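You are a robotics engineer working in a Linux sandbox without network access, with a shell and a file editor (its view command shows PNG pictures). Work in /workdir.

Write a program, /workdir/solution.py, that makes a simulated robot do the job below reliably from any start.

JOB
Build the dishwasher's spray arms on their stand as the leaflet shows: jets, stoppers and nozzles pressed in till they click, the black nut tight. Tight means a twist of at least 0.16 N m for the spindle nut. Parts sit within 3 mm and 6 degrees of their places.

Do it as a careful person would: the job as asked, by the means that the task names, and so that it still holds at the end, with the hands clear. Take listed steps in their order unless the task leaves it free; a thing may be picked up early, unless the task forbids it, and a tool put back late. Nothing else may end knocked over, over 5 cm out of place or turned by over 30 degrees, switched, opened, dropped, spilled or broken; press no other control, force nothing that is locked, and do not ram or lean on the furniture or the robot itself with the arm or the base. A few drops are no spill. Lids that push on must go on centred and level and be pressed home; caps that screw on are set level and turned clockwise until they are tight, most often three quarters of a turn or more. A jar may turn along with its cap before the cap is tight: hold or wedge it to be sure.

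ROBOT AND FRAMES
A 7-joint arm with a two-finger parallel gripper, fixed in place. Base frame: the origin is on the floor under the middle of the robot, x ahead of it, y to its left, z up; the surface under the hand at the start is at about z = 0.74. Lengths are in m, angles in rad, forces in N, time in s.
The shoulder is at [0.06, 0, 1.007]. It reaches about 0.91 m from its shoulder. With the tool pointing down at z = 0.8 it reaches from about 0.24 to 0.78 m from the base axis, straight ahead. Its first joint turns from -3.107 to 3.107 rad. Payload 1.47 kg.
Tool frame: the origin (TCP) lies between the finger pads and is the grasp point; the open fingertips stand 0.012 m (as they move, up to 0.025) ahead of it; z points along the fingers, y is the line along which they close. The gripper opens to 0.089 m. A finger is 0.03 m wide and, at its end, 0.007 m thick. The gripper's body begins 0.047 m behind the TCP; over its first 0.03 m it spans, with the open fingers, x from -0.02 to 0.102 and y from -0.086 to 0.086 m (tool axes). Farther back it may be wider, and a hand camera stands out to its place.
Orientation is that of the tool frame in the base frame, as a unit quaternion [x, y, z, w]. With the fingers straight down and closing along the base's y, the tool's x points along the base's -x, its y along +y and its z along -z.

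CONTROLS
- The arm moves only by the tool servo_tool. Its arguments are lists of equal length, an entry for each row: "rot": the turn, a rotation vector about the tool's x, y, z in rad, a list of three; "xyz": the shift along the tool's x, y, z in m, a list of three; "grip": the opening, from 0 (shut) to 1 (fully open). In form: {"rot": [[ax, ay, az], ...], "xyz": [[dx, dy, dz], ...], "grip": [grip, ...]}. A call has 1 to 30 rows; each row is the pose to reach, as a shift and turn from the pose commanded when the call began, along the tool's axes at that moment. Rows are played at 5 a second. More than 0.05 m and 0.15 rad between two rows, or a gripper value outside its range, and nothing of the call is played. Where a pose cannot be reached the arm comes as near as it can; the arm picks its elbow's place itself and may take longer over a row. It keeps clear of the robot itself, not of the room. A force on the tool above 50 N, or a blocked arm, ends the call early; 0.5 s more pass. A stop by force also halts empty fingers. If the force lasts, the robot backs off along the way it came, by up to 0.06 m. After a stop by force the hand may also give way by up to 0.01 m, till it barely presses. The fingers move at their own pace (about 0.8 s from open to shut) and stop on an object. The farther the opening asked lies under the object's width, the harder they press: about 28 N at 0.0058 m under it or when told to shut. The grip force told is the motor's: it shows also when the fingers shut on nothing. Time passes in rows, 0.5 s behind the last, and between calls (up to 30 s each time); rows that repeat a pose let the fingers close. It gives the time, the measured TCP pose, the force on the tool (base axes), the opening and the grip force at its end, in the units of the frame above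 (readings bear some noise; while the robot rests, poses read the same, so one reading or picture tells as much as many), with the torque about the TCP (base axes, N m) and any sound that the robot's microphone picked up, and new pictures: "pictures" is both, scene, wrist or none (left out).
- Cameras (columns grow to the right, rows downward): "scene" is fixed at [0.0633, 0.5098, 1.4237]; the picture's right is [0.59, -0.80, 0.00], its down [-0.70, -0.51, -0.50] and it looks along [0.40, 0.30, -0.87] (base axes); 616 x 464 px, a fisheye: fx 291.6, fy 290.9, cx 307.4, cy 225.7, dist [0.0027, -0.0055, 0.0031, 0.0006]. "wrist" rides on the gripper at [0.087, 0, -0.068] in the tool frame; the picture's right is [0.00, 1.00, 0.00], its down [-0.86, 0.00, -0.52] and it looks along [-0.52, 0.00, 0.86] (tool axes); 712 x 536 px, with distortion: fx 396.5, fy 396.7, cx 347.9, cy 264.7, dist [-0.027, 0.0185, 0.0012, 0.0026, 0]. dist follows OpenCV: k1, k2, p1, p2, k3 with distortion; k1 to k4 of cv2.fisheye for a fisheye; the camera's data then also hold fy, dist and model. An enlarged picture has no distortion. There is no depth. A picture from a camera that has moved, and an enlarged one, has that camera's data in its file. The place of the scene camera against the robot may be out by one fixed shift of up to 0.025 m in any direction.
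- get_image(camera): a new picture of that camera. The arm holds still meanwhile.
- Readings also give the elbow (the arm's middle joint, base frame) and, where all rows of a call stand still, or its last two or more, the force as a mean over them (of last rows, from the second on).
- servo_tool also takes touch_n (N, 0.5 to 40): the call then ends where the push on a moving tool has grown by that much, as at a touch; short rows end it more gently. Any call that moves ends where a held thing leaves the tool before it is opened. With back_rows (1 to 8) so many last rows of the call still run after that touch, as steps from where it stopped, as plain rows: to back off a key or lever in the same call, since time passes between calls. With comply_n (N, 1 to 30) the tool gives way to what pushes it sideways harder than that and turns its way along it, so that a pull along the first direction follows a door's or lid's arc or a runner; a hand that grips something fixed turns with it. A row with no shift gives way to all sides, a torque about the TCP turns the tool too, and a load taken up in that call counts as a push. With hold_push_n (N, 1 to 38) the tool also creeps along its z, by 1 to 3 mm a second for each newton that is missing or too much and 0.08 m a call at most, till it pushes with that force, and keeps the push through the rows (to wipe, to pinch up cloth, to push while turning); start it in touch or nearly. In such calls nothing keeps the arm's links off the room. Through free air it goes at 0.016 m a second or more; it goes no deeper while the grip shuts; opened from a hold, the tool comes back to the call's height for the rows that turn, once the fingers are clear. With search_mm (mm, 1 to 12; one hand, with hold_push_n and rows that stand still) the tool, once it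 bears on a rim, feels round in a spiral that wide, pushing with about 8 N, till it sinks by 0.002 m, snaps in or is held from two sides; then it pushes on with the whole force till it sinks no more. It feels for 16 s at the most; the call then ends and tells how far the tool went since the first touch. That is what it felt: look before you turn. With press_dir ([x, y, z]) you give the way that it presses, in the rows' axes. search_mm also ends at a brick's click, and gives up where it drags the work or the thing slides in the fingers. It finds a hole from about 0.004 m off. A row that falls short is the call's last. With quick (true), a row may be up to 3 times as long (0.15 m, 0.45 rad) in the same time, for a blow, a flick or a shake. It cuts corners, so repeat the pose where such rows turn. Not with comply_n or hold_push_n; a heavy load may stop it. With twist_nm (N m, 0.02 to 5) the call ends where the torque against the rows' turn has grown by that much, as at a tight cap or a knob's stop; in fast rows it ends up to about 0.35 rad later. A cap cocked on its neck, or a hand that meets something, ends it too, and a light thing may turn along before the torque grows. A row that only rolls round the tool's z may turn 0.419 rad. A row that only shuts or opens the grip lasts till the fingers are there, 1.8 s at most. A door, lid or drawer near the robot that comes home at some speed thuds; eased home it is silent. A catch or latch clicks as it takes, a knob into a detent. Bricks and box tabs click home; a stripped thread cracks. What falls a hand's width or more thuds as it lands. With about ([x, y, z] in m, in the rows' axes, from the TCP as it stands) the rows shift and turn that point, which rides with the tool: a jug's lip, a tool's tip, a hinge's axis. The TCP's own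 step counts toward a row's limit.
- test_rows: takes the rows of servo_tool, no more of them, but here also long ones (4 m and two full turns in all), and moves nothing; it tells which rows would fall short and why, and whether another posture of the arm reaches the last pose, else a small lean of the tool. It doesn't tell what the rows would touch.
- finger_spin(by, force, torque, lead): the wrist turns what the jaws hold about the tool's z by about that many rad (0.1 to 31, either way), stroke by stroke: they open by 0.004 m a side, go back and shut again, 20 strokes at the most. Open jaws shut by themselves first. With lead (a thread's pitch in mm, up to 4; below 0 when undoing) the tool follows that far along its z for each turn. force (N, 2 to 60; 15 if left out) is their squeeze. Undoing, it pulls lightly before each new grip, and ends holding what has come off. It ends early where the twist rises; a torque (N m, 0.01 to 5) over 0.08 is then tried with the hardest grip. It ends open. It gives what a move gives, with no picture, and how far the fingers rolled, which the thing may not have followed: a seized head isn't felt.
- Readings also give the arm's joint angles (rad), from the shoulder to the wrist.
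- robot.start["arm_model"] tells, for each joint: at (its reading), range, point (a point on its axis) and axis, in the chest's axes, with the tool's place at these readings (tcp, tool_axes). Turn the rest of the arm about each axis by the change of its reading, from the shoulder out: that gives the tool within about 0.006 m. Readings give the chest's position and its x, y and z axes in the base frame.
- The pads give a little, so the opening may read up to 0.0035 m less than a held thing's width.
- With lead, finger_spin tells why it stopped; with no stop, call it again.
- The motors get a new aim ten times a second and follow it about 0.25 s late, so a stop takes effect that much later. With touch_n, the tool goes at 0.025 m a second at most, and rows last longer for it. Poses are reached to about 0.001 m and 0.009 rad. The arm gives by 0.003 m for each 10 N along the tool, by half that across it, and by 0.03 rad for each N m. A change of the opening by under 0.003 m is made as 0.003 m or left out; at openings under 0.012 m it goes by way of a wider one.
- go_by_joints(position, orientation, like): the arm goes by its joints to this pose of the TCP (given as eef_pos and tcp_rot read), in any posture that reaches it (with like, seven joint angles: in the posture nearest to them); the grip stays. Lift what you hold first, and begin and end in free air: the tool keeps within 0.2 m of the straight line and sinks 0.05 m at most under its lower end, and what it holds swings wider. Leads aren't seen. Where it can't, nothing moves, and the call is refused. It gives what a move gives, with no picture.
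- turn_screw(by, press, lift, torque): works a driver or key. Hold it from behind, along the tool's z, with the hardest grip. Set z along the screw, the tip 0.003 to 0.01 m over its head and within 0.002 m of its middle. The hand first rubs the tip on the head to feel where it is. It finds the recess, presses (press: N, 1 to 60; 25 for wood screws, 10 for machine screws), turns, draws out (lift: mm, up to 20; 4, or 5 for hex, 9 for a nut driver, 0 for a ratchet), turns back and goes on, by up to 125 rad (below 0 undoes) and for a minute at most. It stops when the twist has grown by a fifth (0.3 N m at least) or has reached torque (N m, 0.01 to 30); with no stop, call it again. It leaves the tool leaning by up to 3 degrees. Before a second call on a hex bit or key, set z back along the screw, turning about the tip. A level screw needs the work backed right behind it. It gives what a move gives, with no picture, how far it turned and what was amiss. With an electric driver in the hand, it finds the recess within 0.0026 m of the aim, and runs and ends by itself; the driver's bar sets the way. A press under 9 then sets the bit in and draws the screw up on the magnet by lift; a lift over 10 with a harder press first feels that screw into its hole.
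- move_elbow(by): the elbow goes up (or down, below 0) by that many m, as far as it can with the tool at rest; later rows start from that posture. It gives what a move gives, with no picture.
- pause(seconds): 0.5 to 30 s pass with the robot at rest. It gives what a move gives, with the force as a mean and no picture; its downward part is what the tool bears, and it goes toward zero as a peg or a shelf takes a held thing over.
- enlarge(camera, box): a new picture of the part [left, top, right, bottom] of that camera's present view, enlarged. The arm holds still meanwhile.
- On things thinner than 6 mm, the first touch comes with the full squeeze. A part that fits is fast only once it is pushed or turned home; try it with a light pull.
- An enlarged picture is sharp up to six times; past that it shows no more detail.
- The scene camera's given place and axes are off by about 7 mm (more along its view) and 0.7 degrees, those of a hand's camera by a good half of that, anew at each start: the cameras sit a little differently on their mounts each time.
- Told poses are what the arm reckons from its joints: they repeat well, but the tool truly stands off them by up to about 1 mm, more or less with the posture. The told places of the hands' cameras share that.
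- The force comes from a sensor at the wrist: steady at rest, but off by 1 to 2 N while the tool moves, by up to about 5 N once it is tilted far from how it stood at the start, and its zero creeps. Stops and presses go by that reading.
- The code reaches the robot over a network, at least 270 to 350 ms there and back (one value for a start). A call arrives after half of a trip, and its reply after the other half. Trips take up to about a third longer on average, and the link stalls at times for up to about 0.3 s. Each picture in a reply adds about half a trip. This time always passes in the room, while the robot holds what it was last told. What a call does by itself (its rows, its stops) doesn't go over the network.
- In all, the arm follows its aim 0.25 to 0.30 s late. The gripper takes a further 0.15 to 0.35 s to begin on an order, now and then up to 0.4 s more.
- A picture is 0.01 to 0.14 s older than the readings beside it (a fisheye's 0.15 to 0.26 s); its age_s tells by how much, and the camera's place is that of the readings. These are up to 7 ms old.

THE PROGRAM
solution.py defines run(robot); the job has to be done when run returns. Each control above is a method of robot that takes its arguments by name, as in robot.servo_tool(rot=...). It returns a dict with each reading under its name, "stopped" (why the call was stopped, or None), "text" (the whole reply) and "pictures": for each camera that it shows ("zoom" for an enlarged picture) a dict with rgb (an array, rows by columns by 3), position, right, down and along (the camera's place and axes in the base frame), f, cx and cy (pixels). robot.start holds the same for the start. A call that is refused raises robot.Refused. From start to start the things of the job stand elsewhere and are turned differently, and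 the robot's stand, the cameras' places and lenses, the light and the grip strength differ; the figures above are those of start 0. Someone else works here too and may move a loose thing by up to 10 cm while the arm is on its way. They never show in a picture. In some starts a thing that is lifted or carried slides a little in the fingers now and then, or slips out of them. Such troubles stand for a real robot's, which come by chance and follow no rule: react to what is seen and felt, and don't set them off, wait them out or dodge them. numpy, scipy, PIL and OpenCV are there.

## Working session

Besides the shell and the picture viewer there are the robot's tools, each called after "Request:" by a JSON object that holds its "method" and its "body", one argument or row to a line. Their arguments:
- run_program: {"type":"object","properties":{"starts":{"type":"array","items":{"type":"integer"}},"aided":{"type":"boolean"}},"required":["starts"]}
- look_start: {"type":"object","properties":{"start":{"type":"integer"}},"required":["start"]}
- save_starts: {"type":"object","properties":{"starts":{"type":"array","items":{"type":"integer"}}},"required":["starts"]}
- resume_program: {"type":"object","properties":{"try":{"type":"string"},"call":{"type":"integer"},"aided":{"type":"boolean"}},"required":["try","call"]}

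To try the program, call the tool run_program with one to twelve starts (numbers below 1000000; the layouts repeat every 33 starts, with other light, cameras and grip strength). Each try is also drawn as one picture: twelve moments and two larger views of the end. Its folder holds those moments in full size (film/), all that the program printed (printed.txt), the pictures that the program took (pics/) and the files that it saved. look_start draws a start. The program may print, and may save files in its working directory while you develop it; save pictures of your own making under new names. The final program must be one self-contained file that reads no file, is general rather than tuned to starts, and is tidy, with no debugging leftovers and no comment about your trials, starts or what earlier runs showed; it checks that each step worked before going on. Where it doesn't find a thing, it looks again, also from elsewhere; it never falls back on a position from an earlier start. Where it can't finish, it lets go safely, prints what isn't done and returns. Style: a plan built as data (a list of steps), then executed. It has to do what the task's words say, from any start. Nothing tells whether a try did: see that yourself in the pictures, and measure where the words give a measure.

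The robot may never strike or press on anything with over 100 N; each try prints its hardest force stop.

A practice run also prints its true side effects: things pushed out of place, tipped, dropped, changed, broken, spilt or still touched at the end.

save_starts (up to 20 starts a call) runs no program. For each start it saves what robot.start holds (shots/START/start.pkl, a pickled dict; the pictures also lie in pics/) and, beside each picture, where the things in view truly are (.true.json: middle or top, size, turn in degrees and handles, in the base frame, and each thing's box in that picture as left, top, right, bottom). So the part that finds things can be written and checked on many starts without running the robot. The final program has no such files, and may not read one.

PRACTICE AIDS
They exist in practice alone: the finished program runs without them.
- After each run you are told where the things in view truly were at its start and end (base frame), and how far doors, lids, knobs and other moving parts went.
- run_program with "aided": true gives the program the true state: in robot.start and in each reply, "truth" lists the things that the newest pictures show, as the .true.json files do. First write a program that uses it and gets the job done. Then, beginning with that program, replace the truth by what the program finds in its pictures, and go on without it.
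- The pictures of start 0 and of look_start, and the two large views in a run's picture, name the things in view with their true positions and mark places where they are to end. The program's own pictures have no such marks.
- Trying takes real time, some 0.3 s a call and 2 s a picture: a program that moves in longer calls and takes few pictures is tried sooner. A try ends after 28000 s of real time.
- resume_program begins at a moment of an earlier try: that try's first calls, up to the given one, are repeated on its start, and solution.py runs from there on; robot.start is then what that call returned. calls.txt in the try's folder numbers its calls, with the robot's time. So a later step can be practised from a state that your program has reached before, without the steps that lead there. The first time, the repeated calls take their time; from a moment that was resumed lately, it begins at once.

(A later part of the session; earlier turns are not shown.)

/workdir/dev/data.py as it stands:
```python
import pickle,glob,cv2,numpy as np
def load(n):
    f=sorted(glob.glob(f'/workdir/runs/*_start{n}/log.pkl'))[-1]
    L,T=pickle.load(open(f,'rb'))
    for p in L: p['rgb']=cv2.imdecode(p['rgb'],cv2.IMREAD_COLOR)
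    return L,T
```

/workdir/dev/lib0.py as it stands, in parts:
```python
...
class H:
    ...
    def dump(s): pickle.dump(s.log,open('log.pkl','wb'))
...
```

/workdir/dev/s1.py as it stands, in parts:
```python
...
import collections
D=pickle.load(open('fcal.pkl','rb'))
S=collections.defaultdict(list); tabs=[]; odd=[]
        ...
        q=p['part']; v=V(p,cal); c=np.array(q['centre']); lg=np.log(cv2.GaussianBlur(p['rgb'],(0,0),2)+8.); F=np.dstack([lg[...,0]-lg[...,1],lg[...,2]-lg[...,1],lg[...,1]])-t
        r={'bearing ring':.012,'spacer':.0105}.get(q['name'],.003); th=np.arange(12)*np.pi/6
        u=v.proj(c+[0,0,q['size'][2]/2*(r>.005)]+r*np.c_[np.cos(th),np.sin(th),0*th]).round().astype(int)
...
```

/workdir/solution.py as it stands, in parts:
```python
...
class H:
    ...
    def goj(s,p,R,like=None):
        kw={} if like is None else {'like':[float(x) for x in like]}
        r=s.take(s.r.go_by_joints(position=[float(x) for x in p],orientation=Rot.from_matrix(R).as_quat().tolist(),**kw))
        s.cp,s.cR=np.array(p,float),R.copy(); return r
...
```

```bash
mkdir -p /workdir/src; cd /workdir/src; cat > a_base.py <<'E'
"""Builds the dishwasher's spray arms on their stand, in the order of the leaflet.

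The job is a list of steps (see `make_plan`).  Each step finds its part with the hand's camera,
fits it and checks the result; a step that goes wrong is tried again from a fresh look.
Lengths are in metres.  Places are in the base frame, but with heights counted from the table.
"""
from dataclasses import dataclass, field, replace
from itertools import product

import cv2
import numpy as np
from scipy.ndimage import map_coordinates
from scipy.optimize import least_squares, minimize
from scipy.spatial.transform import Rotation

# ---------------------------------------------------------------------------------------------
# The parts and their places
# ---------------------------------------------------------------------------------------------


@dataclass(frozen=True)
class Round:
    """A turned part.  Pegs have a stem under the head; the others go over the spindle."""
    name: str
    colour: str
    radius: float
    length: float
    face: float                 # radius of the top face
    stem: float = 0.0           # radius of the stem
    stem_length: float = 0.0
    bore: float = 0.0
    grip_lean: float = 0.0      # how far the fingers lean off square to the part's axis


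@dataclass(frozen=True)
class Slab:
    """A flat thing with a rectangular outline."""
    name: str
    length: float
    width: float
    height: float
    hub: float = 0.0
    mouth: float = 0.0          # radius of the holes' chamfers
    holes: tuple = ()           # distances from the middle


JET = Round("jet", "blue", 0.0085, 0.024, 0.0062, 0.0045, 0.008, grip_lean=0.14)
STOPPER = replace(JET, name="stopper", colour="red")
NOZZLE = Round("nozzle", "brass", 0.007, 0.023, 0.005, 0.0035, 0.009, grip_lean=0.055)
RING = Round("bearing ring", "white", 0.016, 0.009, 0.016, bore=0.0065)
SPACER = Round("spacer", "orange", 0.013, 0.026, 0.013, bore=0.0065)
NUT = Round("spindle nut", "black", 0.017, 0.019, 0.015)
SMALL_KINDS = (JET, STOPPER, NOZZLE, SPACER, RING, NUT)

PLATE = Slab("stand", 0.38, 0.07, 0.008)
WASH_ARM = Slab("wash arm", 0.37, 0.036, 0.018, 0.024, 0.00605, (0.05, 0.09, 0.13, 0.17))
RINSE_ARM = Slab("rinse arm", 0.28, 0.02, 0.016, 0.017, 0.00505, (0.062, 0.122))
JET_BOARD = Slab("jet board", 0.194, 0.094, 0.014)
NOZZLE_BOARD = Slab("nozzle board", 0.094, 0.094, 0.014)
LEAFLET = Slab("leaflet", 0.42, 0.08, 0.27)

TABLE_HEIGHT = 0.74
BOSS_RADIUS, BOSS_TOP = 0.021, 0.030
SPINDLE_TOP = 0.122
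WASH_SEAT, SPACER_SEAT, RINSE_SEAT, RING_SEAT, NUT_SEAT = 0.039, 0.057, 0.083, 0.099, 0.108
NUT_TORQUE = 0.16

UP = np.array([0.0, 0.0, 1.0])


@dataclass(eq=False)
class Thing:
    """A part with its middle and its axis (a peg's points from the stem to the head)."""
    kind: object
    centre: np.ndarray
    axis: np.ndarray
    seen_from: float = 1.0

    @property
    def lying(self):
        return abs(self.axis[2]) < 0.7

    @property
    def across(self):
        return unit(np.cross(UP, self.axis))


class Mishap(Exception):
    """Something didn't go as meant; the step may be tried again."""


def unit(v):
    return np.asarray(v, float) / np.linalg.norm(v)


def turn(rotvec):
    return cv2.Rodrigues(np.asarray(rotvec, float))[0]


def rotvec(matrix):
    return Rotation.from_matrix(matrix).as_rotvec()


def level(angle):
    return np.array([np.cos(angle), np.sin(angle), 0.0])


def bearing(v):
    return np.arctan2(v[1], v[0])


def wrap(angle):
    return (angle + np.pi) % (2 * np.pi) - np.pi


def apart(a, b):
    """The level distance between two places."""
    return np.hypot(a[0] - b[0], a[1] - b[1])


def at_height(place, height):
    return np.array([place[0], place[1], height])


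def tool_axes(heading, lean=0.0):
    """Fingers down with the camera toward `heading`, then swung that way by `lean`."""
    return turn(heading * UP) @ turn([0, -lean, 0]) @ np.diag([1.0, -1.0, -1.0])


def circle(axis, count=24):
    """Unit vectors all round an axis."""
    u = unit(np.cross(axis, np.eye(3)[np.argmin(np.abs(axis))]))
    angles = np.arange(count)[:, None] * 2 * np.pi / count
    return np.cos(angles) * u + np.sin(angles) * np.cross(axis, u)


def grid(*axes):
    return np.stack(np.meshgrid(*axes, indexing="ij"), -1).reshape(-1, len(axes))


def span(low, high, step):
    return np.linspace(low, high, int(np.ceil((high - low) / step - 1e-9)) + 1)
E
cat > b_view.py <<'E'


# ---------------------------------------------------------------------------------------------
# Pictures
# ---------------------------------------------------------------------------------------------

CAMERA_PLACE = np.array([0.087, 0.0, -0.068])
CAMERA_AXES = np.array([[0, 1, 0], [-0.8565, 0, -0.5162], [-0.5162, 0, 0.8565]]).T
CAMERA_DOWN = 0.54              # the lean at which the camera looks straight down
NEUTRAL = np.array([0.16, 0.11])
HUES = {"blue": (95, 160, 0.58), "red": (-22, 20, 0.85), "orange": (-60, -22, 0.72),
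        "brass": (-105, -60, 0.8)}


@dataclass
class Optics:
    """What is learnt about the hand's camera and the table while the program runs."""
    mount: np.ndarray = field(default_factory=lambda: np.zeros(6))
    table_tint: np.ndarray = field(default_factory=lambda: np.zeros(3))
    table_height: float = TABLE_HEIGHT


class View:
    """A picture of the hand's camera, with the geometry to measure in it."""

    def __init__(self, picture, optics):
        self.picture, self.optics, self.rgb = picture, optics, picture["rgb"]
        self.focal = np.array([picture["f"], picture.get("fy", picture["f"])])
        self.middle = np.array([picture["cx"], picture["cy"]])
        self.dist = np.array(picture.get("dist", np.zeros(5)), float)
        u, _, v = np.linalg.svd(np.array([picture[k] for k in ("right", "down", "along")]).T)
        self.told_axes = u @ v
        self.told_place = np.array(picture["position"], float)

    @property
    def place(self):
        shift = self.told_axes @ self.optics.mount[:3]
        return self.told_place + shift - self.optics.table_height * UP

    @property
    def axes(self):
        return self.told_axes @ turn(self.optics.mount[3:])

    def project(self, points):
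        v = (np.asarray(points) - self.place) @ self.axes
        depth = np.maximum(v[..., 2], 1e-3)
        x, y = np.clip(v[..., 0] / depth, -2, 2), np.clip(v[..., 1] / depth, -2, 2)
        k1, k2, p1, p2, k3 = self.dist
        r = x * x + y * y
        gain = 1 + r * (k1 + r * (k2 + r * k3))
        return self.middle + self.focal * np.stack(
            [x * gain + 2 * p1 * x * y + p2 * (r + 2 * x * x),
             y * gain + 2 * p2 * x * y + p1 * (r + 2 * y * y)], -1)

    def cast(self, points, height):
        """Where the rays through these points meet a level plane."""
        place = self.place
        rays = np.asarray(points) - place
        return place + rays * ((height - place[2]) / rays[..., 2:])

    def pixel_size(self, point):
        return np.linalg.norm(point - self.place) / self.focal[0]

    def clear_of_fingers(self):
        """The pixels that the fully open fingers don't hide."""
        mask = np.ones(self.rgb.shape[:2], np.uint8)
        tool = self.told_axes @ CAMERA_AXES.T
        tcp = self.told_place - tool @ CAMERA_PLACE - self.optics.table_height * UP
        for side in (-1, 1):
            corners = grid([-0.021, 0.021], [side * 0.039, side * 0.064], [-0.05, 0.015])
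            pixels = self.project(tcp + corners @ tool.T).astype(np.int32)
            cv2.fillConvexPoly(mask, cv2.convexHull(pixels), 0)
        return mask


def tint(rgb):
    """Red and blue against green, and the brightness, as logarithms."""
    log = np.log(rgb.astype(np.float32) + 8)
    return np.stack([log[..., 0] - log[..., 1], log[..., 2] - log[..., 1], log[..., 1]], -1)


def table_tint(views):
    """The commonest greenish colour in the pictures."""
    pixels = np.concatenate([tint(cv2.blur(v.rgb, (5, 5))[::5, ::5]).reshape(-1, 3) for v in views])
    pixels = pixels[pixels[:, 2] > 4]
    bins = span(-0.45, 0.05, 0.0125)
    counts = cv2.GaussianBlur(np.histogram2d(pixels[:, 0], pixels[:, 1], (bins, bins))[0], (0, 0), 1)
    i, j = np.unravel_index(np.argmax(counts * np.clip(-bins[1:, None], 0, 0.12)), counts.shape)
    near = np.linalg.norm(pixels[:, :2] - [bins[i], bins[j]], axis=1) < 0.05
    return np.median(pixels[near], axis=0) if near.any() else np.zeros(3)


class Patch:
    """A square of a level plane, to be laid over pictures."""

    def __init__(self, centre, half, cell):
        self.centre, self.cell, self.half = np.array(centre, float), cell, int(half / cell)
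        steps = np.arange(-self.half, self.half + 1) * cell
        x, y = np.meshgrid(steps, steps)
        self.points = self.centre + np.stack([x, y, 0 * x], -1)

    def cells(self, points):
        return (np.asarray(points)[..., :2] - self.centre[:2]) / self.cell + self.half

    def blank(self):
        return np.zeros(self.points.shape[:2], np.uint8)

    def fill(self, image, points, value=255):
        hull = cv2.convexHull(np.round(16 * self.cells(points)).astype(np.int32))
        return cv2.fillConvexPoly(image, hull, value, cv2.LINE_8, 4)

    def read(self, image, points):
        return map_coordinates(image, self.cells(points).T[::-1], order=1)

    def tint(self, view, fingers_open=True):
        """The view's colours against the table's, and which cells it shows."""
        pixels = view.project(self.points).astype(np.float32)
        blur = max(0.8, 0.5 * self.cell / view.pixel_size(at_height(view.place, 0)))
        rgb = cv2.remap(cv2.GaussianBlur(view.rgb, (0, 0), blur), pixels, None, cv2.INTER_LINEAR)
        mask = view.clear_of_fingers() if fingers_open else np.ones(view.rgb.shape[:2], np.uint8)
        shown = cv2.remap(mask, pixels + 0.5, None, cv2.INTER_NEAREST) > 0
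        return tint(rgb) - view.optics.table_tint.astype(np.float32), shown


def ramp(x, low, high):
    return np.clip((x - low) / (high - low), 0, 1).astype(np.float32)


def not_table(tints):
    return np.maximum(ramp(tints[..., 0], 0.06, 0.11), ramp(np.abs(tints[..., 1]), 0.12, 0.25))


def likeness(tints, colour):
    """How far each cell has the named colour, from 0 to 1."""
    a, b = tints[..., 0] - NEUTRAL[0], tints[..., 1] - NEUTRAL[1]
    strength = np.hypot(a, b)
    if colour in HUES:
        low, high, full = HUES[colour]
        hue = np.degrees(np.arctan2(b, a))
        return ramp(strength, 0.3 * full, 0.55 * full) * (hue > low) * (hue < high)
    light = ramp(tints[..., 2], -0.25, -0.1)
    return not_table(tints) * (strength < 0.22) * (light if colour == "white" else 1 - light)


def sample(image, pixels):
    flat = pixels.reshape(-1, 1, 2).astype(np.float32)
    rows = np.resize(flat, (-(-len(flat) // 1024), 1024, 2))
    values = cv2.remap(image, rows, None, cv2.INTER_LINEAR, borderMode=cv2.BORDER_REPLICATE)
    return values.reshape(-1, *image.shape[2:])[:len(flat)].reshape(*pixels.shape[:-1], -1)


def outline_pixels(view, points, tangents):
    """Where the points of an outline show, and the outline's normals there."""
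    pixels = view.project(points)
    along = view.project(points + 1e-4 * tangents) - pixels
    normals = along[..., ::-1] * [1, -1]
    return pixels, normals / np.linalg.norm(normals, axis=-1, keepdims=True)


def nearest_edges(image, pixels, normals, reach):
    """The strongest edge across each point of an outline, and how sure it is."""
    steps = np.linspace(-reach, reach, 41)
    profile = sample(image, pixels[:, None] + steps[:, None] * normals[:, None])
    slope = np.linalg.norm(np.gradient(profile, steps, axis=1), axis=2)
    peak = np.argmax(slope * np.exp(-0.5 * (steps / reach) ** 2), axis=1)
    top = slope[np.arange(len(peak)), peak]
    weight = np.clip(slope - 0.6 * top[:, None], 0, None) + 1e-9
    weight *= np.abs(steps - steps[peak, None]) < 2.5
    shift = weight @ steps / weight.sum(1)
    return pixels + shift[:, None] * normals, top / (top + 2.0) * (np.abs(steps[peak]) < reach)


def fit_outline(views, outline, spread, reaches, noise=0.6):
    """Fits outline(x) -> (points, tangents) to the pictures' edges; x is 0 give or take spread.

    Returns x and the share of the outline that lies on an edge.
    """
    images = [cv2.GaussianBlur(v.rgb.astype(np.float32), (0, 0), 0.8) for v in views]
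    spread = np.asarray(spread, float)
    x = np.zeros(len(spread))
    for reach in reaches:
        edges = []
        for view, image in zip(views, images):
            pixels, normals = outline_pixels(view, *outline(x))
            edges.append((normals, *nearest_edges(image, pixels, normals, reach)))

        def misfit(y):
            points = outline(y)[0]
            return np.concatenate([((view.project(points) - found) * normals).sum(1) / noise
                                   for view, (normals, found, _) in zip(views, edges)])

        sure = np.concatenate([e[2] for e in edges])
        soft = max(1.0, reach / noise / 6)
        for _ in range(3):
            weight = sure / np.sqrt(1 + (misfit(x) / soft) ** 2)
            x = least_squares(lambda y: np.r_[weight * misfit(y), y / spread], x,
                              x_scale=spread, max_nfev=4).x
    return x, np.mean((np.abs(misfit(x)) < 2) & (sure > 0.3))


def best_rim(view, centres, axes, radius, cell=0.0002):
    """Which of the given circles runs best along an edge in the picture, and how well."""
    scale = min(1.0, view.pixel_size(centres.mean(0)) / cell)
    image = cv2.resize(view.rgb, None, fx=scale, fy=scale, interpolation=cv2.INTER_AREA)
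    image = cv2.GaussianBlur(image.astype(np.float32), (0, 0), 1.0)
    gx, gy = cv2.Sobel(image, cv2.CV_32F, 1, 0), cv2.Sobel(image, cv2.CV_32F, 0, 1)
    xx, yy, xy = (gx * gx).sum(2), (gy * gy).sum(2), (gx * gy).sum(2)
    edges = np.dstack([xx - yy, 2 * xy]) / (xx + yy + 30.0 ** 2)[..., None]
    best = (-1.0, None, None)
    for axis in axes:
        spokes = circle(axis, 32)
        normals = outline_pixels(view, centres.mean(0) + radius * spokes, np.cross(axis, spokes))[1]
        doubled = np.c_[normals[:, 0] ** 2 - normals[:, 1] ** 2, 2 * normals.prod(1)]
        pixels = (view.project(centres[:, None] + radius * spokes) + 0.5) * scale - 0.5
        scores = (sample(edges, pixels) * doubled).sum(2).mean(1)
        if scores.max() > best[0]:
            best = (scores.max(), centres[np.argmax(scores)], axis)
    return best


def fit_rim(views, centre, axis, radius, shifts, tilts=()):
    """Fits a circle that may shift and tilt by about the given vectors."""
    shifts, tilts = np.reshape(shifts, (-1, 3)), np.reshape(tilts, (-1, 3))
    spokes = circle(axis, 72)
    tangents = np.cross(axis, spokes)

    def pose(x):
        return centre + x[:len(shifts)] @ shifts, turn(x[len(shifts):] @ tilts)

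    def outline(x):
        middle, tilt = pose(x)
        return middle + radius * spokes @ tilt.T, tangents @ tilt.T

    reach = max(2.5, 0.0005 / views[-1].pixel_size(centre))
    x, share = fit_outline(views, outline, np.ones(len(shifts) + len(tilts)),
                           (reach, max(2.5, reach / 2), 2.5))
    middle, tilt = pose(x)
    return middle, tilt @ axis, share


def finger_outline():
    """Straight edges of the fully open fingers as the camera sees them, and their outward sides."""
    rows = []
    for s in (1, -1):
        rows += [((0.01621, s * 0.05243, z), (0, 0, 1), (0, s, 0)) for z in span(-0.0025, 0.0075, 0.0015)]
        rows += [((0.01621, s * y, 0.00945), (0, 1, 0), (0, 0, 1)) for y in span(0.0486, 0.0514, 0.0007)]
        rows += [((x, s * 0.04517, 0.01032), (1, 0, 0), (0, -s, 0)) for x in span(-0.009, 0.009, 0.002)]
        rows += [((-0.01452, s * 0.04517, z), (0, 0, 1), (0, -s, 0)) for z in span(-0.012, 0.006, 0.0017)]
    return [np.array(column, float) for column in zip(*rows)]


MOUNT_BIAS = np.zeros(6)


def find_mount(views):
    """How the camera sits off its told place, from where the open fingers show in the pictures."""
    image = np.median([v.rgb[..., 1] for v in views], axis=0).astype(np.float32)
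    optics = Optics(table_height=0.0)
    told = dict(zip(("right", "down", "along"), CAMERA_AXES.T), position=CAMERA_PLACE)
    view = View({**views[0].picture, **told}, optics)
    points, tangents, outward = finger_outline()
    spread = np.array([0.004, 0.004, 0.005, 0.006, 0.006, 0.006])

    def shown(mount):
        optics.mount = mount
        pixels, normals = outline_pixels(view, points, tangents)
        sides = np.sign(((view.project(points + 1e-3 * outward) - pixels) * normals).sum(1))
        return pixels, normals * sides[:, None]

    found, normals = shown(np.zeros(6))
    log = cv2.GaussianBlur(np.log(image + 5), (0, 0), 1.5)
    shifts = grid(np.arange(-40, 41), np.arange(-40, 41))[:, None]
    for pixels, out in zip(np.split(found, 2), np.split(normals, 2)):
        contrast = sample(log, pixels + shifts + 2 * out) - sample(log, pixels + shifts - 2 * out)
        pixels += shifts[np.argmax(contrast.sum((1, 2)))]
    mount = least_squares(lambda m: np.r_[(shown(m)[0] - found).ravel(), m / spread],
                          np.zeros(6), x_scale=spread).x
    image = cv2.GaussianBlur(image, (0, 0), 0.7)
    for reach in (5, 3):
        pixels, normals = shown(mount)
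        steps = span(-reach, reach, 0.25)
        slope = np.gradient(sample(image, pixels[:, None] + steps[:, None] * normals[:, None])[..., 0], axis=1)
        weight = np.clip(slope - 0.4 * slope.max(1, keepdims=True), 0, None) + 1e-9
        found = pixels + normals * (weight @ steps / weight.sum(1))[:, None]
        mount = least_squares(
            lambda m: np.r_[((shown(m)[0] - found) * normals).sum(1) / 0.15, m / spread],
            mount, x_scale=spread, loss="soft_l1").x
    return mount + MOUNT_BIAS
E
cd ../dev; cat > mk.py <<'E'
import glob,sys
def source(upto='z'): return ''.join(open(f).read() for f in sorted(glob.glob('/workdir/src/[a-z]_*.py')) if f.split('/')[-1][0]<=upto)
if __name__=='__main__':
    s=source()
    for f in sys.argv[1:]: s+='\n\n'+open(f).read()
    open('/workdir/solution.py','w').write(s); compile(s,'solution.py','exec'); print(len(s.splitlines()),'lines')
E
cat > S.py <<'E'
import mk,pickle,time,sys
open('/tmp/sol_src.py','w').write(mk.source())
sys.path.insert(0,'/tmp')
import sol_src
from sol_src import *
from data import load
np.set_printoptions(precision=4,suppress=True,linewidth=170)
def views(n):
    L,T=load(n); o=Optics(); W=[View(p,o) for p in L if 'dist' in p]; Z=[View(p,o) for p in L if 'dist' not in p]
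    o.mount=find_mount(W); o.table_tint=table_tint(W)
    for t in T: t['c']=np.array(t['centre'])-[0,0,.74]
    return W,Z,T,o
E
cat > c1.py <<'E'
from S import *
D=pickle.load(open('fcal.pkl','rb'))
out={}
for n in range(33,66):
    W,Z,T,o=views(n); obs=[]
    for z in Z:
        q=z.picture.get('part')
        if q and q['name']=='bearing ring':
            c=np.array(q['centre'])*[1,1,0]+[0,0,.009]
            s,c1,_=best_rim(z,c+grid(span(-.004,.004,.0003),span(-.004,.004,.0003),[0]),[UP],.016,0.0003)
            m,_,sh=fit_rim([z],c1,UP,.016,np.eye(3)*[.003,.003,.02])
            m2=z.cast(m,.009); obs.append(np.r_[(m2-c)@z.axes[:,:2]*1e3,(m[2]-.009)*1e3,s,sh])
    print(n,((o.mount-D[n][3])*1e3).round(1),o.table_tint.round(2),np.round(obs,2).tolist()); out[n]=obs
a=np.concatenate([v for v in out.values() if v]); print(a.mean(0),a.std(0))
E
python3 c1.py | tail -12
```

```text
55 [ 0.1  0.4 -1.1  3.3 -0.8  0.2] [-0.19 -0.18  4.96] [[-1.45, 0.2, 1.26, 0.99, 1.0], [-1.37, 0.65, 1.45, 0.99, 1.0]]
56 [ 0.1  0.3 -1.   2.5 -0.5  0.1] [-0.14 -0.13  4.91] [[0.1, -0.27, 1.97, 0.99, 1.0], [0.56, -0.35, 1.26, 0.98, 0.99]]
57 [ 0.   0.4 -1.1  4.2 -0.3  0.1] [-0.14 -0.21  5.02] [[0.19, 0.07, 2.05, 0.99, 1.0], [0.55, 0.51, 1.73, 0.99, 1.0]]
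58 [-0.   0.3 -1.1  3.   0.2  0.1] [-0.16 -0.18  4.93] [[1.33, -0.57, 1.9, 0.99, 1.0], [1.87, -0.85, 2.45, 0.99, 1.0]]
59 [ 0.   0.5 -1.2  5.  -0.  -0. ] [-0.1  -0.22  4.88] [[-0.66, -0.68, 2.46, 0.99, 0.97], [-0.25, -0.42, 2.17, 0.99, 1.0]]
60 [ 0.   0.4 -1.1  3.7 -0.3  0.1] [-0.13 -0.22  4.89] [[0.48, -0.04, 2.16, 0.99, 1.0], [-0.27, -0.47, 2.23, 0.99, 1.0]]
61 [ 0.   0.4 -1.1  3.8 -0.2  0.1] [-0.12 -0.17  5.02] [[-0.18, -0.74, 1.99, 0.99, 1.0], [0.18, -0.73, 2.05, 0.99, 1.0]]
62 [-0.   0.3 -1.   2.4  0.1 -0.1] [-0.21 -0.13  5.07] [[0.41, -1.75, 2.5, 0.99, 1.0], [0.64, -2.02, 2.37, 0.99, 1.0]]
63 [ 0.1  0.4 -1.1  3.8 -0.7  0.2] [-0.12 -0.18  5.  ] [[0.35, 0.28, 0.8, 0.99, 1.0], [1.14, 0.92, 0.98, 0.99, 1.0]]
64 [ 0.2  0.3 -1.   2.6 -1.1  0.3] [-0.15 -0.17  4.89] [[-2.77, -1.3, 1.78, 0.99, 1.0], [-0.6, -0.94, 1.22, 0.99, 1.0]]
65 [-0.2  0.1 -1.   1.   1.1 -0.3] [-0.19 -0.12  5.08] [[0.15, 0.23, 2.04, 0.99, 1.0], [-0.13, -0.01, 2.08, 0.99, 1.0]]
[-0.1273 -0.1871  1.8278  0.9893  0.9956] [0.8334 1.0179 0.7526 0.0024 0.029 ]
```

```bash
cd /workdir/src; cat > c_find.py <<'E'


# ---------------------------------------------------------------------------------------------
# Finding things on the table
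# ---------------------------------------------------------------------------------------------


class Chart:
    """Several views laid together on the table: +1 where a thing is, -1 on the bare table."""

    def __init__(self, views, centre, half, cell=0.003):
        self.patch = Patch(at_height(centre, 0.01), half, cell)
        self.signs = self.patch.blank().astype(np.float32)
        self.bare = self.signs > 0
        nearest = np.full(self.signs.shape, np.inf)
        for view in views:
            tints, shown = self.patch.tint(view)
            solid = not_table(tints)
            slant = np.linalg.norm(self.patch.points - view.place, axis=2) / view.place[2]
            better = shown & (slant < nearest)
            self.signs[better], nearest[better] = 2 * solid[better] - 1, slant[better]
            self.bare |= shown & (solid < 0.3)
        self.table = self.patch.blank()
        side = int(0.025 / cell)
        wide = cv2.erode(self.bare.astype(np.uint8), np.ones((side, side), np.uint8), borderValue=0)
        if wide.any():
            cv2.fillConvexPoly(self.table, cv2.convexHull(cv2.findNonZero(wide)), 1)
            self.table = cv2.dilate(self.table, np.ones((side, side), np.uint8))
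        self.signs *= self.table

    @staticmethod
    def stencil(kind):
        """Points on a slab and round it, with weights that score 1 for a perfect match."""
        band, (x, y) = 0.012, (kind.length / 2, kind.width / 2)
        points = grid(span(-x - band, x + band, 0.002), span(-y - band, y + band, 0.001))
        inside = (np.abs(points) < [x, y]).all(1) | (np.hypot(*points.T) < kind.hub)
        around = ~inside & ((points[:, 1] < y) | (kind is not LEAFLET))
        return points, 0.5 * inside / inside.sum() - 0.5 * around / around.sum()

    def score(self, kind, x, y, angle):
        points, weights = self.stencil(kind)
        return weights @ self.patch.read(self.signs, points @ turn(angle * UP)[:2, :2].T + [x, y])

    def locate(self, kind):
        """The best place for a slab on the chart, and its score."""
        points, weights = self.stencil(kind)
        cell, best = self.patch.cell, (-1.0,)
        half = int(np.hypot(*points.T).max() / cell) + 1
        padded = cv2.copyMakeBorder(self.signs, half, half, half, half, cv2.BORDER_CONSTANT)
        for angle in np.arange(0, 2 * np.pi if kind is LEAFLET else np.pi, 0.07):
            cells = np.round(points @ turn(angle * UP)[:2, :2].T / cell).astype(int) + half
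            template = np.zeros((2 * half + 1, 2 * half + 1), np.float32)
            np.add.at(template, (cells[:, 1], cells[:, 0]), weights)
            _, score, _, (i, j) = cv2.minMaxLoc(cv2.matchTemplate(padded, template, cv2.TM_CCORR))
            if score > best[0]:
                best = (score, *self.patch.points[j, i, :2], angle)
        return self.refine(Thing(kind, at_height(best[1:3], kind.height / 2), level(best[3])))

    def refine(self, thing):
        x, score = climb(lambda x: self.score(thing.kind, *x),
                         [*thing.centre[:2], bearing(thing.axis)], [0.003, 0.003, 0.03])
        return Thing(thing.kind, at_height(x, thing.centre[2]), level(x[2])), score

    def erase(self, thing):
        self.patch.fill(self.signs, corners(thing, 0.002), 0)


def climb(score, start, steps):
    """The local maximum of a score."""
    start, steps = np.array(start), np.array(steps)
    simplex = np.vstack([np.zeros(len(start)), np.eye(len(start))])
    best = minimize(lambda x: -score(start + x * steps), simplex[0], method="Nelder-Mead",
                    options={"initial_simplex": simplex, "xatol": 0.03, "fatol": 1.0})
    return start + best.x * steps, -best.fun


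def corners(slab, margin=0.0, extra_height=0.0):
    x, y, z = np.array([slab.kind.length, slab.kind.width, slab.kind.height]) / 2
    local = grid([-x - margin, x + margin], [-y - margin, y + margin], [-z, z + extra_height])
    return slab.centre + local @ np.array([slab.axis, slab.across, UP])


def covers(slab, point, margin=0.0):
    offset = point - slab.centre
    return (abs(offset @ slab.axis) < slab.kind.length / 2 + margin
            and abs(offset @ slab.across) < slab.kind.width / 2 + margin)


def shells(kind, centre, axis):
    """The convex pieces of a turned part, each as points on its rims."""
    spokes, foot = circle(axis, 16), centre - axis * kind.length / 2
    if kind.stem:
        pieces = [[(0.0, 0.65 * kind.stem), (0.002, kind.stem), (kind.stem_length, kind.stem)],
                  [(kind.stem_length, 0.96 * kind.radius), (kind.length - 0.004, 0.96 * kind.radius),
                   (kind.length, kind.face)]]
    else:
        pieces = [[(0.0, kind.radius), (kind.length, kind.radius)]]
    return [np.concatenate([foot + h * axis + r * spokes for h, r in piece]) for piece in pieces]


def resting(kind, place, axis, support):
    height = kind.length / 2 if abs(axis[2]) > 0.7 else 0.96 * kind.radius
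    return Thing(kind, at_height(place, support + height), axis)


def fit_part(view, kind, near, support, fingers_open=True, hidden=()):
    """The pose of a small part about `near`, from its outline.  Returns it with a score up to 1."""
    cell = max(0.0003, 0.8 * view.pixel_size(near))
    patch = Patch(at_height(near, support + 0.008), kind.length / 2 + kind.radius + 0.014, cell)
    tints, shown = patch.tint(view, fingers_open)
    signs = (2 * likeness(tints, kind.colour) - 1) * shown
    for points in hidden:
        patch.fill(signs, view.cast(points, patch.centre[2]), 0)
    band = np.ones((2 * int(0.0012 / cell) + 1,) * 2, np.uint8)

    def weights(part):
        shape = patch.blank()
        for shell in shells(kind, part.centre, part.axis):
            patch.fill(shape, view.cast(shell, patch.centre[2]), 1)
        rim = cv2.dilate(shape, band)
        if kind is RING:
            bore = part.centre + kind.bore * circle(part.axis)
            patch.fill(shape, view.cast(bore, patch.centre[2]), 0)
        return (shape - 0.7 * (rim - shape).astype(np.float32)) / (0.3 * shape.sum() + 0.7 * rim.sum() + 1)

    axes = [UP]
    if kind.stem or kind is SPACER:
        axes += [level(a) for a in np.arange(0, 2 * np.pi, np.pi / 12)] + [-UP] * bool(kind.stem)
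    trials, reach = [], int(0.008 / cell)
    for axis in axes:
        template = weights(resting(kind, near, axis, support))[reach:-reach, reach:-reach]
        _, score, _, at = cv2.minMaxLoc(cv2.matchTemplate(signs, np.float32(template), cv2.TM_CCORR))
        trials.append((score, near[:2] + (np.array(at) - reach) * cell, axis))
    trials.sort(key=lambda trial: -trial[0])
    best = (None, -1.0)
    for _, place, axis in trials[:3]:
        def part(x):
            return resting(kind, x, turn(x[2] * UP) @ axis, support)

        x, score = climb(lambda x: np.sum(weights(part(x)) * signs), [*place, 0.0], [0.001, 0.001, 0.12])
        if score > best[1]:
            best = (part(x), score)
    best[0].seen_from = np.linalg.norm(view.place - near)
    return best


def spot_parts(view, hidden, near=None, half=0.4):
    """Rough places of the small parts in a wide view, leaving out the convex shapes in `hidden`."""
    patch = Patch(at_height(view.place if near is None else near, 0.01), half, 0.0015)
    tints, shown = patch.tint(view)
    for kind in SMALL_KINDS:
        mask = likeness(tints, kind.colour) * shown
        for points in hidden(kind):
            patch.fill(mask, view.cast(points, patch.centre[2]), 0)
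        size = 2 * int(round(0.9 * kind.radius / patch.cell)) + 1
        disc = cv2.getStructuringElement(cv2.MORPH_ELLIPSE, (size, size)).astype(np.float32)
        cover = cv2.filter2D(mask, -1, disc / disc.sum())
        for _ in range(12):
            _, most, _, (i, j) = cv2.minMaxLoc(cover)
            if most < 0.4:
                break
            cv2.circle(cover, (i, j), int(1.7 * kind.radius / patch.cell), 0, -1)
            yield kind, patch.points[j, i]


def measure_stand(view, stand):
    """The stand's direction from the long edges of its plate."""
    local = grid(span(-0.185, 0.185, 0.005), [-PLATE.width / 2, PLATE.width / 2], [PLATE.height / 2])

    def outline(x):
        axis = turn(x[1] * UP) @ stand.axis
        points = stand.centre + x[0] * stand.across + local @ np.array([axis, np.cross(UP, axis), UP])
        return points, np.tile(axis, (len(points), 1))

    x, _ = fit_outline([view], outline, [0.004, 0.03], (6, 3), 0.3)
    return Thing(PLATE, stand.centre + x[0] * stand.across, turn(x[1] * UP) @ stand.axis)


def find_rim(view, near, radius, reach, cell=0.0002):
    """A level circle at the height of `near` and within reach of it, or None."""
    steps = span(-reach, reach, 1.5 * cell)
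    score, centre, _ = best_rim(view, near + grid(steps, steps, [0.0]), [UP], radius, cell)
    if score < 0.35:
        return None
    return fit_rim([view], centre, UP, radius, 0.002 * np.eye(3)[:2])[0]
E
cd ../dev; cat > c2.py <<'E'
from S import *
import collections
out={}
for n in range(33,66):
    W,Z,T,o=views(n); t0=time.time()
    ch=Chart(W,np.mean([v.place for v in W],0),0.8); R={}; s=''
    for k in (LEAFLET,PLATE,JET_BOARD,WASH_ARM,RINSE_ARM,NOZZLE_BOARD):
        th,sc=ch.locate(k); ch.erase(th); R[k.name]=th; s+=f' {k.name[:6]} {sc:.2f}'
        q=[t for t in T if t['name']==k.name]
        if q: s+=f'({apart(q[0]["c"],th.centre)*1e3:.1f},{(q[0]["yaw"]-np.degrees(bearing(th.axis))+90)%180-90:.1f})'
    st=R['stand']; v=min(W,key=lambda v:np.linalg.norm(v.place-st.centre)); st2=measure_stand(v,st)
    b=find_rim(Z[0],at_height(st2.centre,BOSS_TOP),BOSS_RADIUS,.008,.0004)
    print(n,s,'%.2f'%np.degrees(bearing(st2.axis)),None if b is None else ((b-st2.centre)[:2]*1e3).round(1),'%.1fs'%(time.time()-t0)); R['stand']=st2; out[n]=R
pickle.dump({n:{k:(t.centre,t.axis) for k,t in R.items()} for n,R in out.items()},open('slabs.pkl','wb'))
print(set(t['name'] for t in T))
E
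python3 c2.py
```

```text
33  leafle 0.82 stand 0.87 jet bo 0.79 wash a 0.86(4.0,0.6) rinse  0.75(1.7,0.1) nozzle 0.81 134.92 [-0.4 -0. ] 2.7s
34  leafle 0.79(322.9,11.2) stand 0.57 jet bo 0.79(1.6,89.6) wash a 0.56(223.0,2.1) rinse  0.47(339.4,-8.2) nozzle 0.79(3.2,-90.0) 92.07 None 2.7s
35  leafle 0.82 stand 0.89 jet bo 0.80(1.4,-90.0) wash a 0.83(3.1,0.2) rinse  0.81(3.6,0.2) nozzle 0.82(0.4,-0.2) 135.10 [ 1.4 -0.2] 2.9s
36  leafle 0.88 stand 0.93 jet bo 0.81 wash a 0.86(1.6,0.5) rinse  0.83(4.1,-0.3) nozzle 0.82 134.86 [0.2 1.3] 2.6s
37  leafle 0.78 stand 0.54 jet bo 0.81 wash a 0.51(289.5,-11.4) rinse  0.48(437.5,-1.3) nozzle 0.83 129.20 None 2.9s
38  leafle 0.77 stand 0.54 jet bo 0.78 wash a 0.52(277.4,-17.5) rinse  0.42(412.1,3.8) nozzle 0.79 116.97 None 2.7s
39  leafle 0.82 stand 0.93 jet bo 0.77(2.4,-89.8) wash a 0.86(2.9,-0.5) rinse  0.77(2.9,0.8) nozzle 0.81 134.89 [ 1.7 -0.3] 2.8s
40  leafle 0.77 stand 0.52 jet bo 0.80 wash a 0.62(208.8,3.4) rinse  0.40(408.2,8.7) nozzle 0.80 138.54 None 2.9s
41  leafle 0.80 stand 0.92 jet bo 0.79(1.6,90.0) wash a 0.85(5.1,0.5) rinse  0.81(3.2,0.5) nozzle 0.82 134.92 [ 0.1 -1. ] 2.6s
42  leafle 0.84 stand 0.94 jet bo 0.78 wash a 0.85(5.8,0.2) rinse  0.78(1.6,-0.1) nozzle 0.85 134.91 [ 0.9 -0.5] 2.7s
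43  leafle 0.84 stand 0.93 jet bo 0.80(2.3,89.8) wash a 0.88(2.0,0.2) rinse  0.72(5.0,0.5) nozzle 0.81(2.6,-0.1) 134.90 [-0.3  0.2] 3.0s
44  leafle 0.83 stand 0.93 jet bo 0.83(1.6,89.9) wash a 0.89(2.4,0.1) rinse  0.86(2.5,-0.4) nozzle 0.86 134.98 [0.4 0.2] 2.5s
45  leafle 0.79 stand 0.55 jet bo 0.82 wash a 0.54(242.8,5.4) rinse  0.50(405.4,-13.8) nozzle 0.82 136.04 None 2.7s
46  leafle 0.81(305.8,13.3) stand 0.56 jet bo 0.50(597.3,87.1) wash a 0.50(227.2,11.8) rinse  0.49(356.9,-20.9) nozzle 0.45(361.4,78.8) 140.04 None 2.8s
47  leafle 0.90 stand 0.90 jet bo 0.79 wash a 0.86(5.1,0.4) rinse  0.78(3.5,-0.4) nozzle 0.79 135.00 [ 1.5 -1.5] 2.7s
48  leafle 0.87(61.8,0.3) stand 0.95 jet bo 0.84(0.7,-89.9) wash a 0.88(1.9,-0.1) rinse  0.80(3.7,0.4) nozzle 0.87(0.5,90.0) 89.94 [-0.8  1.3] 2.8s
49  leafle 0.79 stand 0.56 jet bo 0.80(2.8,-89.0) wash a 0.55(256.3,-8.0) rinse  0.45(435.6,8.5) nozzle 0.82(3.0,90.0) 87.68 None 2.9s
50  leafle 0.80 stand 0.56 jet bo 0.71(7.0,-88.9) wash a 0.56(198.9,-2.1) rinse  0.43(393.3,13.3) nozzle 0.78 134.39 None 2.8s
51  leafle 0.76 stand 0.54 jet bo 0.79 wash a 0.80(4.1,0.1) rinse  0.77(2.1,0.1) nozzle 0.83 140.19 None 2.7s
52  leafle 0.77 stand 0.54 jet bo 0.82 wash a 0.52(273.2,3.2) rinse  0.46(415.4,-2.4) nozzle 0.83 136.53 None 2.8s
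53  leafle 0.86 stand 0.94 jet bo 0.81 wash a 0.85(4.4,0.3) rinse  0.75(1.9,0.6) nozzle 0.82 134.95 [ 1.4 -0.6] 3.1s
54  leafle 0.91(58.0,0.1) stand 0.93 jet bo 0.81(2.4,90.0) wash a 0.85(4.9,-0.0) rinse  0.71(1.2,0.7) nozzle 0.82(1.7,0.1) 134.94 [ 0.9 -0.3] 3.1s
55  leafle 0.87 stand 0.93 jet bo 0.81 wash a 0.87(4.5,0.2) rinse  0.68(2.9,0.5) nozzle 0.80 134.92 [1.1 0.1] 2.9s
56  leafle 0.81 stand 0.92 jet bo 0.81 wash a 0.85(3.1,-0.1) rinse  0.80(4.1,0.6) nozzle 0.82 134.94 [-0.7 -0.4] 3.1s
57  leafle 0.86 stand 0.92 jet bo 0.83(0.3,-90.0) wash a 0.86(3.7,0.6) rinse  0.81(2.2,1.1) nozzle 0.77(1.5,-89.8) 134.94 [ 0.8 -1.6] 2.7s
58  leafle 0.80 stand 0.92 jet bo 0.79 wash a 0.85(5.7,1.1) rinse  0.77(1.5,0.7) nozzle 0.79 89.83 [ 0.3 -0.3] 2.5s
59  leafle 0.88(60.7,-0.6) stand 0.94 jet bo 0.80(0.8,-89.9) wash a 0.86(3.3,0.2) rinse  0.78(2.8,-0.4) nozzle 0.83(0.5,90.0) 134.91 [ 1.9 -0.5] 2.5s
60  leafle 0.84 stand 0.92 jet bo 0.78(1.3,-89.9) wash a 0.85(2.4,0.7) rinse  0.78(1.6,-0.1) nozzle 0.81 134.87 [-0.7  0.7] 2.7s
61  leafle 0.84 stand 0.93 jet bo 0.79 wash a 0.86(3.2,-0.1) rinse  0.86(2.5,0.1) nozzle 0.82 134.91 [0.4 0.1] 2.7s
62  leafle 0.89 stand 0.93 jet bo 0.77 wash a 0.84(6.7,0.1) rinse  0.76(0.4,0.4) nozzle 0.79 134.70 [ 0.6 -0.6] 2.7s
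63  leafle 0.89 stand 0.94 jet bo 0.84 wash a 0.87(2.2,-0.2) rinse  0.79(4.5,0.3) nozzle 0.84 134.45 [1.2 0.4] 2.6s
64  leafle 0.85 stand 0.92 jet bo 0.77(3.7,89.8) wash a 0.82(6.3,-0.0) rinse  0.73(1.3,0.8) nozzle 0.79 135.12 [0.6 0.5] 2.8s
65  leafle 0.88 stand 0.92 jet bo 0.79 wash a 0.84(4.8,0.0) rinse  0.80(3.3,0.4) nozzle 0.79 134.75 [0.4 0.4] 2.7s
{'flush stopper', 'spindle nut', 'spacer', 'bearing ring', 'wash arm', 'rinse arm', 'wash jet', 'rinse nozzle'}
```

```bash
cd /workdir/dev; sed -i 's/for k in (LEAFLET,PLATE,JET_BOARD,WASH_ARM,RINSE_ARM,NOZZLE_BOARD):/sg=ch.signs.copy()\n    for k in (PLATE,JET_BOARD,WASH_ARM,RINSE_ARM,NOZZLE_BOARD,LEAFLET):/' c2.py
cat >> c2.py <<'E'
E
python3 - <<'E'
s=open('c2.py').read()
s=s.replace("    print(n,s,","""    im=cv2.cvtColor(np.uint8(127+127*sg),cv2.COLOR_GRAY2BGR)
    for t in R.values(): cv2.polylines(im,[cv2.convexHull(np.int32(ch.patch.cells(corners(t))))],True,(0,0,255))
    IM.append(im[70:-70,70:-70][::-1])
    if min(float(x[:4]) for x in s.split() if x[0]=='0')<.72: print(n,s,""").replace("out={}","out={}; IM=[]")
s+="cv2.imwrite('/tmp/m.png',np.vstack([np.hstack([IM[i-33] for i in r]) for r in ((34,37,38,40),(45,46,55,58))]))\n"
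open('c2.py','w').write(s)
E
python3 c2.py
```

```text
37  stand 0.94 jet bo 0.81 wash a 0.88(4.1,0.3) rinse  0.80(3.4,-0.5) nozzle 0.83 leafle 0.61 134.86 [0.4 1. ] 2.6s
38  stand 0.89 jet bo 0.78 wash a 0.85(4.3,0.5) rinse  0.80(2.9,-0.3) nozzle 0.79 leafle 0.69 134.81 [ 0.8 -0. ] 2.5s
40  stand 0.85 jet bo 0.80 wash a 0.84(5.3,-0.1) rinse  0.76(1.3,-0.2) nozzle 0.80 leafle 0.67 135.13 [ 1.2 -0.8] 2.7s
46  stand 0.90 jet bo 0.50(597.3,87.1) wash a 0.84(1.9,0.2) rinse  0.82(4.6,-0.2) nozzle 0.48(338.2,80.4) leafle 0.64(65.9,0.8) 134.99 [ 0.4 -1.1] 2.8s
50  stand 0.91 jet bo 0.71(7.0,-88.9) wash a 0.82(6.3,0.1) rinse  0.77(0.9,-0.2) nozzle 0.78 leafle 0.62 134.81 [ 1. -0.] 2.7s
52  stand 0.93 jet bo 0.82 wash a 0.88(4.5,-0.0) rinse  0.81(5.2,-0.3) nozzle 0.83 leafle 0.67 134.96 [ 0.8 -0.9] 2.6s
54  stand 0.93 jet bo 0.81(2.4,90.0) wash a 0.85(4.9,-0.0) rinse  0.71(1.2,0.7) nozzle 0.82(1.7,0.1) leafle 0.91(58.0,0.1) 134.94 [ 0.9 -0.3] 2.6s
55  stand 0.93 jet bo 0.81 wash a 0.87(4.5,0.2) rinse  0.68(2.9,0.5) nozzle 0.80 leafle 0.87 134.92 [1.1 0.1] 2.6s
{'spacer', 'wash jet', 'rinse nozzle', 'bearing ring', 'wash arm', 'flush stopper', 'rinse arm', 'spindle nut'}
```

View /tmp/m.png

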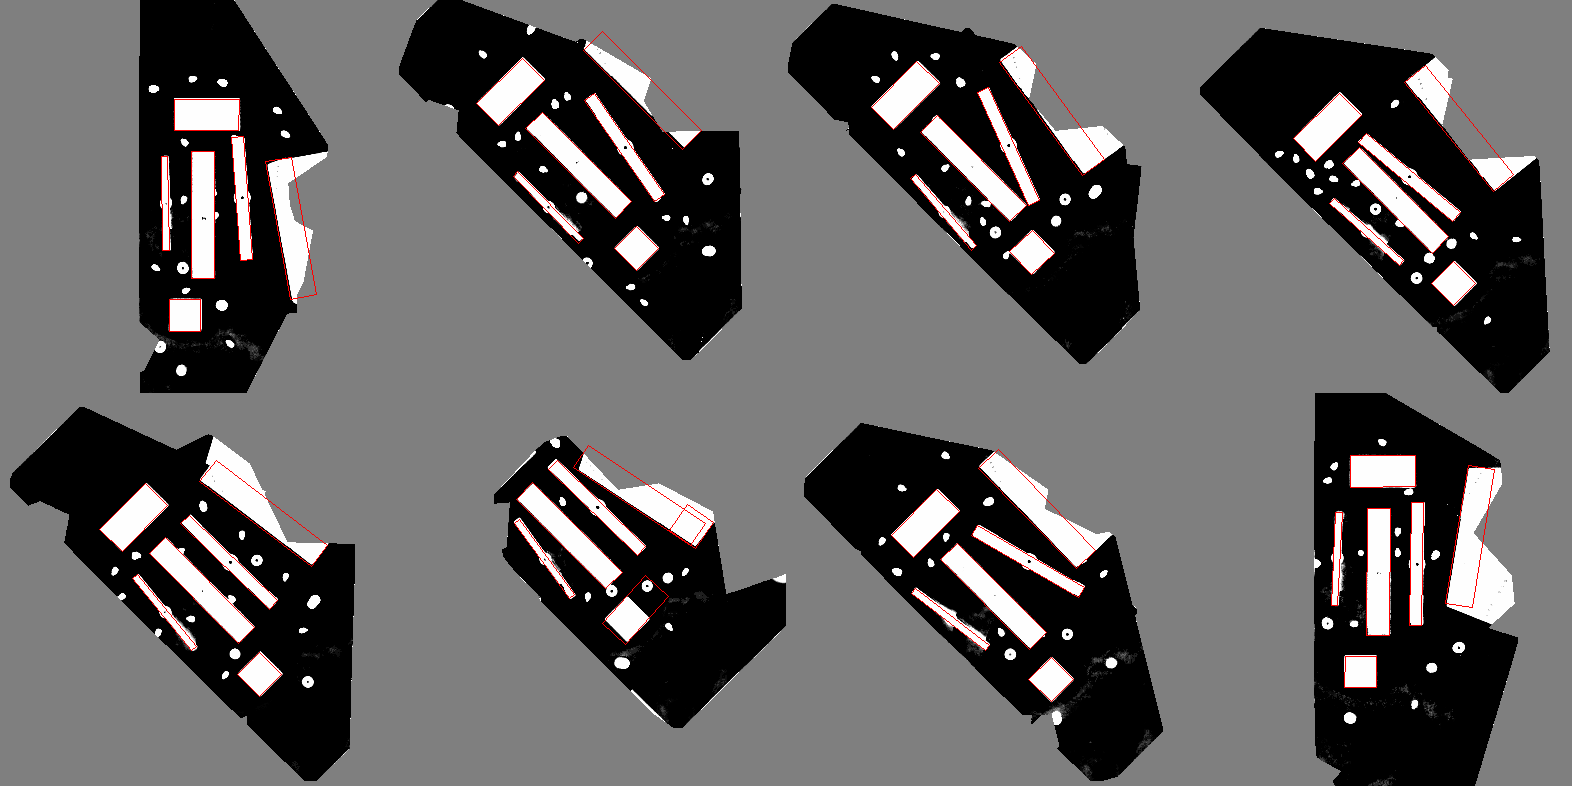

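```bash
cd /workdir/dev; python3 - <<'E'
f='../src/b_view.py'; s=open(f).read()
s=s.replace('''    return np.maximum(ramp(tints[..., 0], 0.06, 0.11), ramp(np.abs(tints[..., 1]), 0.12, 0.25))
''','''    greyer = ramp(tints[..., :2] @ NEUTRAL / (NEUTRAL @ NEUTRAL), 0.48, 0.72)
    return np.maximum.reduce([greyer, ramp(np.abs(tints[..., 1]), 0.12, 0.25), ramp(tints[..., 2], 0.34, 0.42)])
''')
open(f,'w').write(s)
E
cat > c3.py <<'E'
from S import *
SL=pickle.load(open('slabs.pkl','rb')); K={k.name:k for k in (PLATE,JET_BOARD,WASH_ARM,RINSE_ARM,NOZZLE_BOARD,LEAFLET)}
NAME={'wash jet':JET,'flush stopper':STOPPER,'rinse nozzle':NOZZLE,'bearing ring':RING,'spacer':SPACER,'spindle nut':NUT}
UW=[]; E=[]; FP=[]; tt=0; nn=0; IM=[]
for n in range(33,66):
    if n==46: continue
    W,Z,T,o=views(n); R={k:Thing(K[k],*v) for k,v in SL[n].items()}; st=R['stand']
    if st.across@st.centre<0: st.axis=-st.axis
    P=[t for t in T if t['name'] in NAME]
    UW+=[[(t['c']-st.centre)@st.axis,(t['c']-st.centre)@st.across] for t in P]
    def support(p): return max([0]+[s.kind.height for s in R.values() if s.kind in(PLATE,JET_BOARD,NOZZLE_BOARD) and covers(s,p)])
    for z in Z:
        q=z.picture.get('part')
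        if not q: continue
        k=NAME[q['name']]; c=np.array(q['centre'])-[0,0,.74]
        hid=[corners(s,.001) for s in R.values() if s.kind is not LEAFLET] if k in (RING,NUT) else []
        t0=time.time(); th,sc=fit_part(z,k,c+[.003,-.003,0],support(c),False,hid); tt+=time.time()-t0; nn+=1
        da=(np.degrees(bearing(th.axis))-q['yaw']+45)%90-45 if k.stem and th.lying else 0
        e=[*(th.centre-c)*1e3,da,sc,SMALL_KINDS.index(k)]; E.append(e)
        if np.abs(e[:3]).max()>3 or abs(da)>6 or sc<.62 or th.lying!=(q['tilt']==90):
            print(n,k.name,np.round(e,2),th.axis,q['tilt'],q['yaw'])
            im=z.rgb.copy()
            for s in shells(k,th.centre,th.axis): cv2.polylines(im,[cv2.convexHull(np.int32(z.project(s)))],True,(255,255,255))
            u=np.int32(z.project(c)); IM.append(cv2.getRectSubPix(im,(260,260),(int(u[0]),int(u[1]))))
E=np.array(E); UW=np.array(UW); print(UW.min(0),UW.max(0),tt/nn)
for i,k in enumerate(SMALL_KINDS): e=E[E[:,5]==i]; print(k.name,len(e),e.mean(0)[:5],e.std(0)[:5],e[:,4].min())
IM=IM[:12]; IM+=[IM[0]*0]*(12-len(IM)); cv2.imwrite('/tmp/m.png',np.vstack([np.hstack(IM[:6]),np.hstack(IM[6:])])[...,::-1])
E
python3 c3.py | tail -40
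```

```text
Traceback (most recent call last):
  File "/workdir/dev/c3.py", line 7, in <module>
    W,Z,T,o=views(n); R={k:Thing(K[k],*v) for k,v in SL[n].items()}; st=R['stand']
                                                     ~~^^^
KeyError: 33
```

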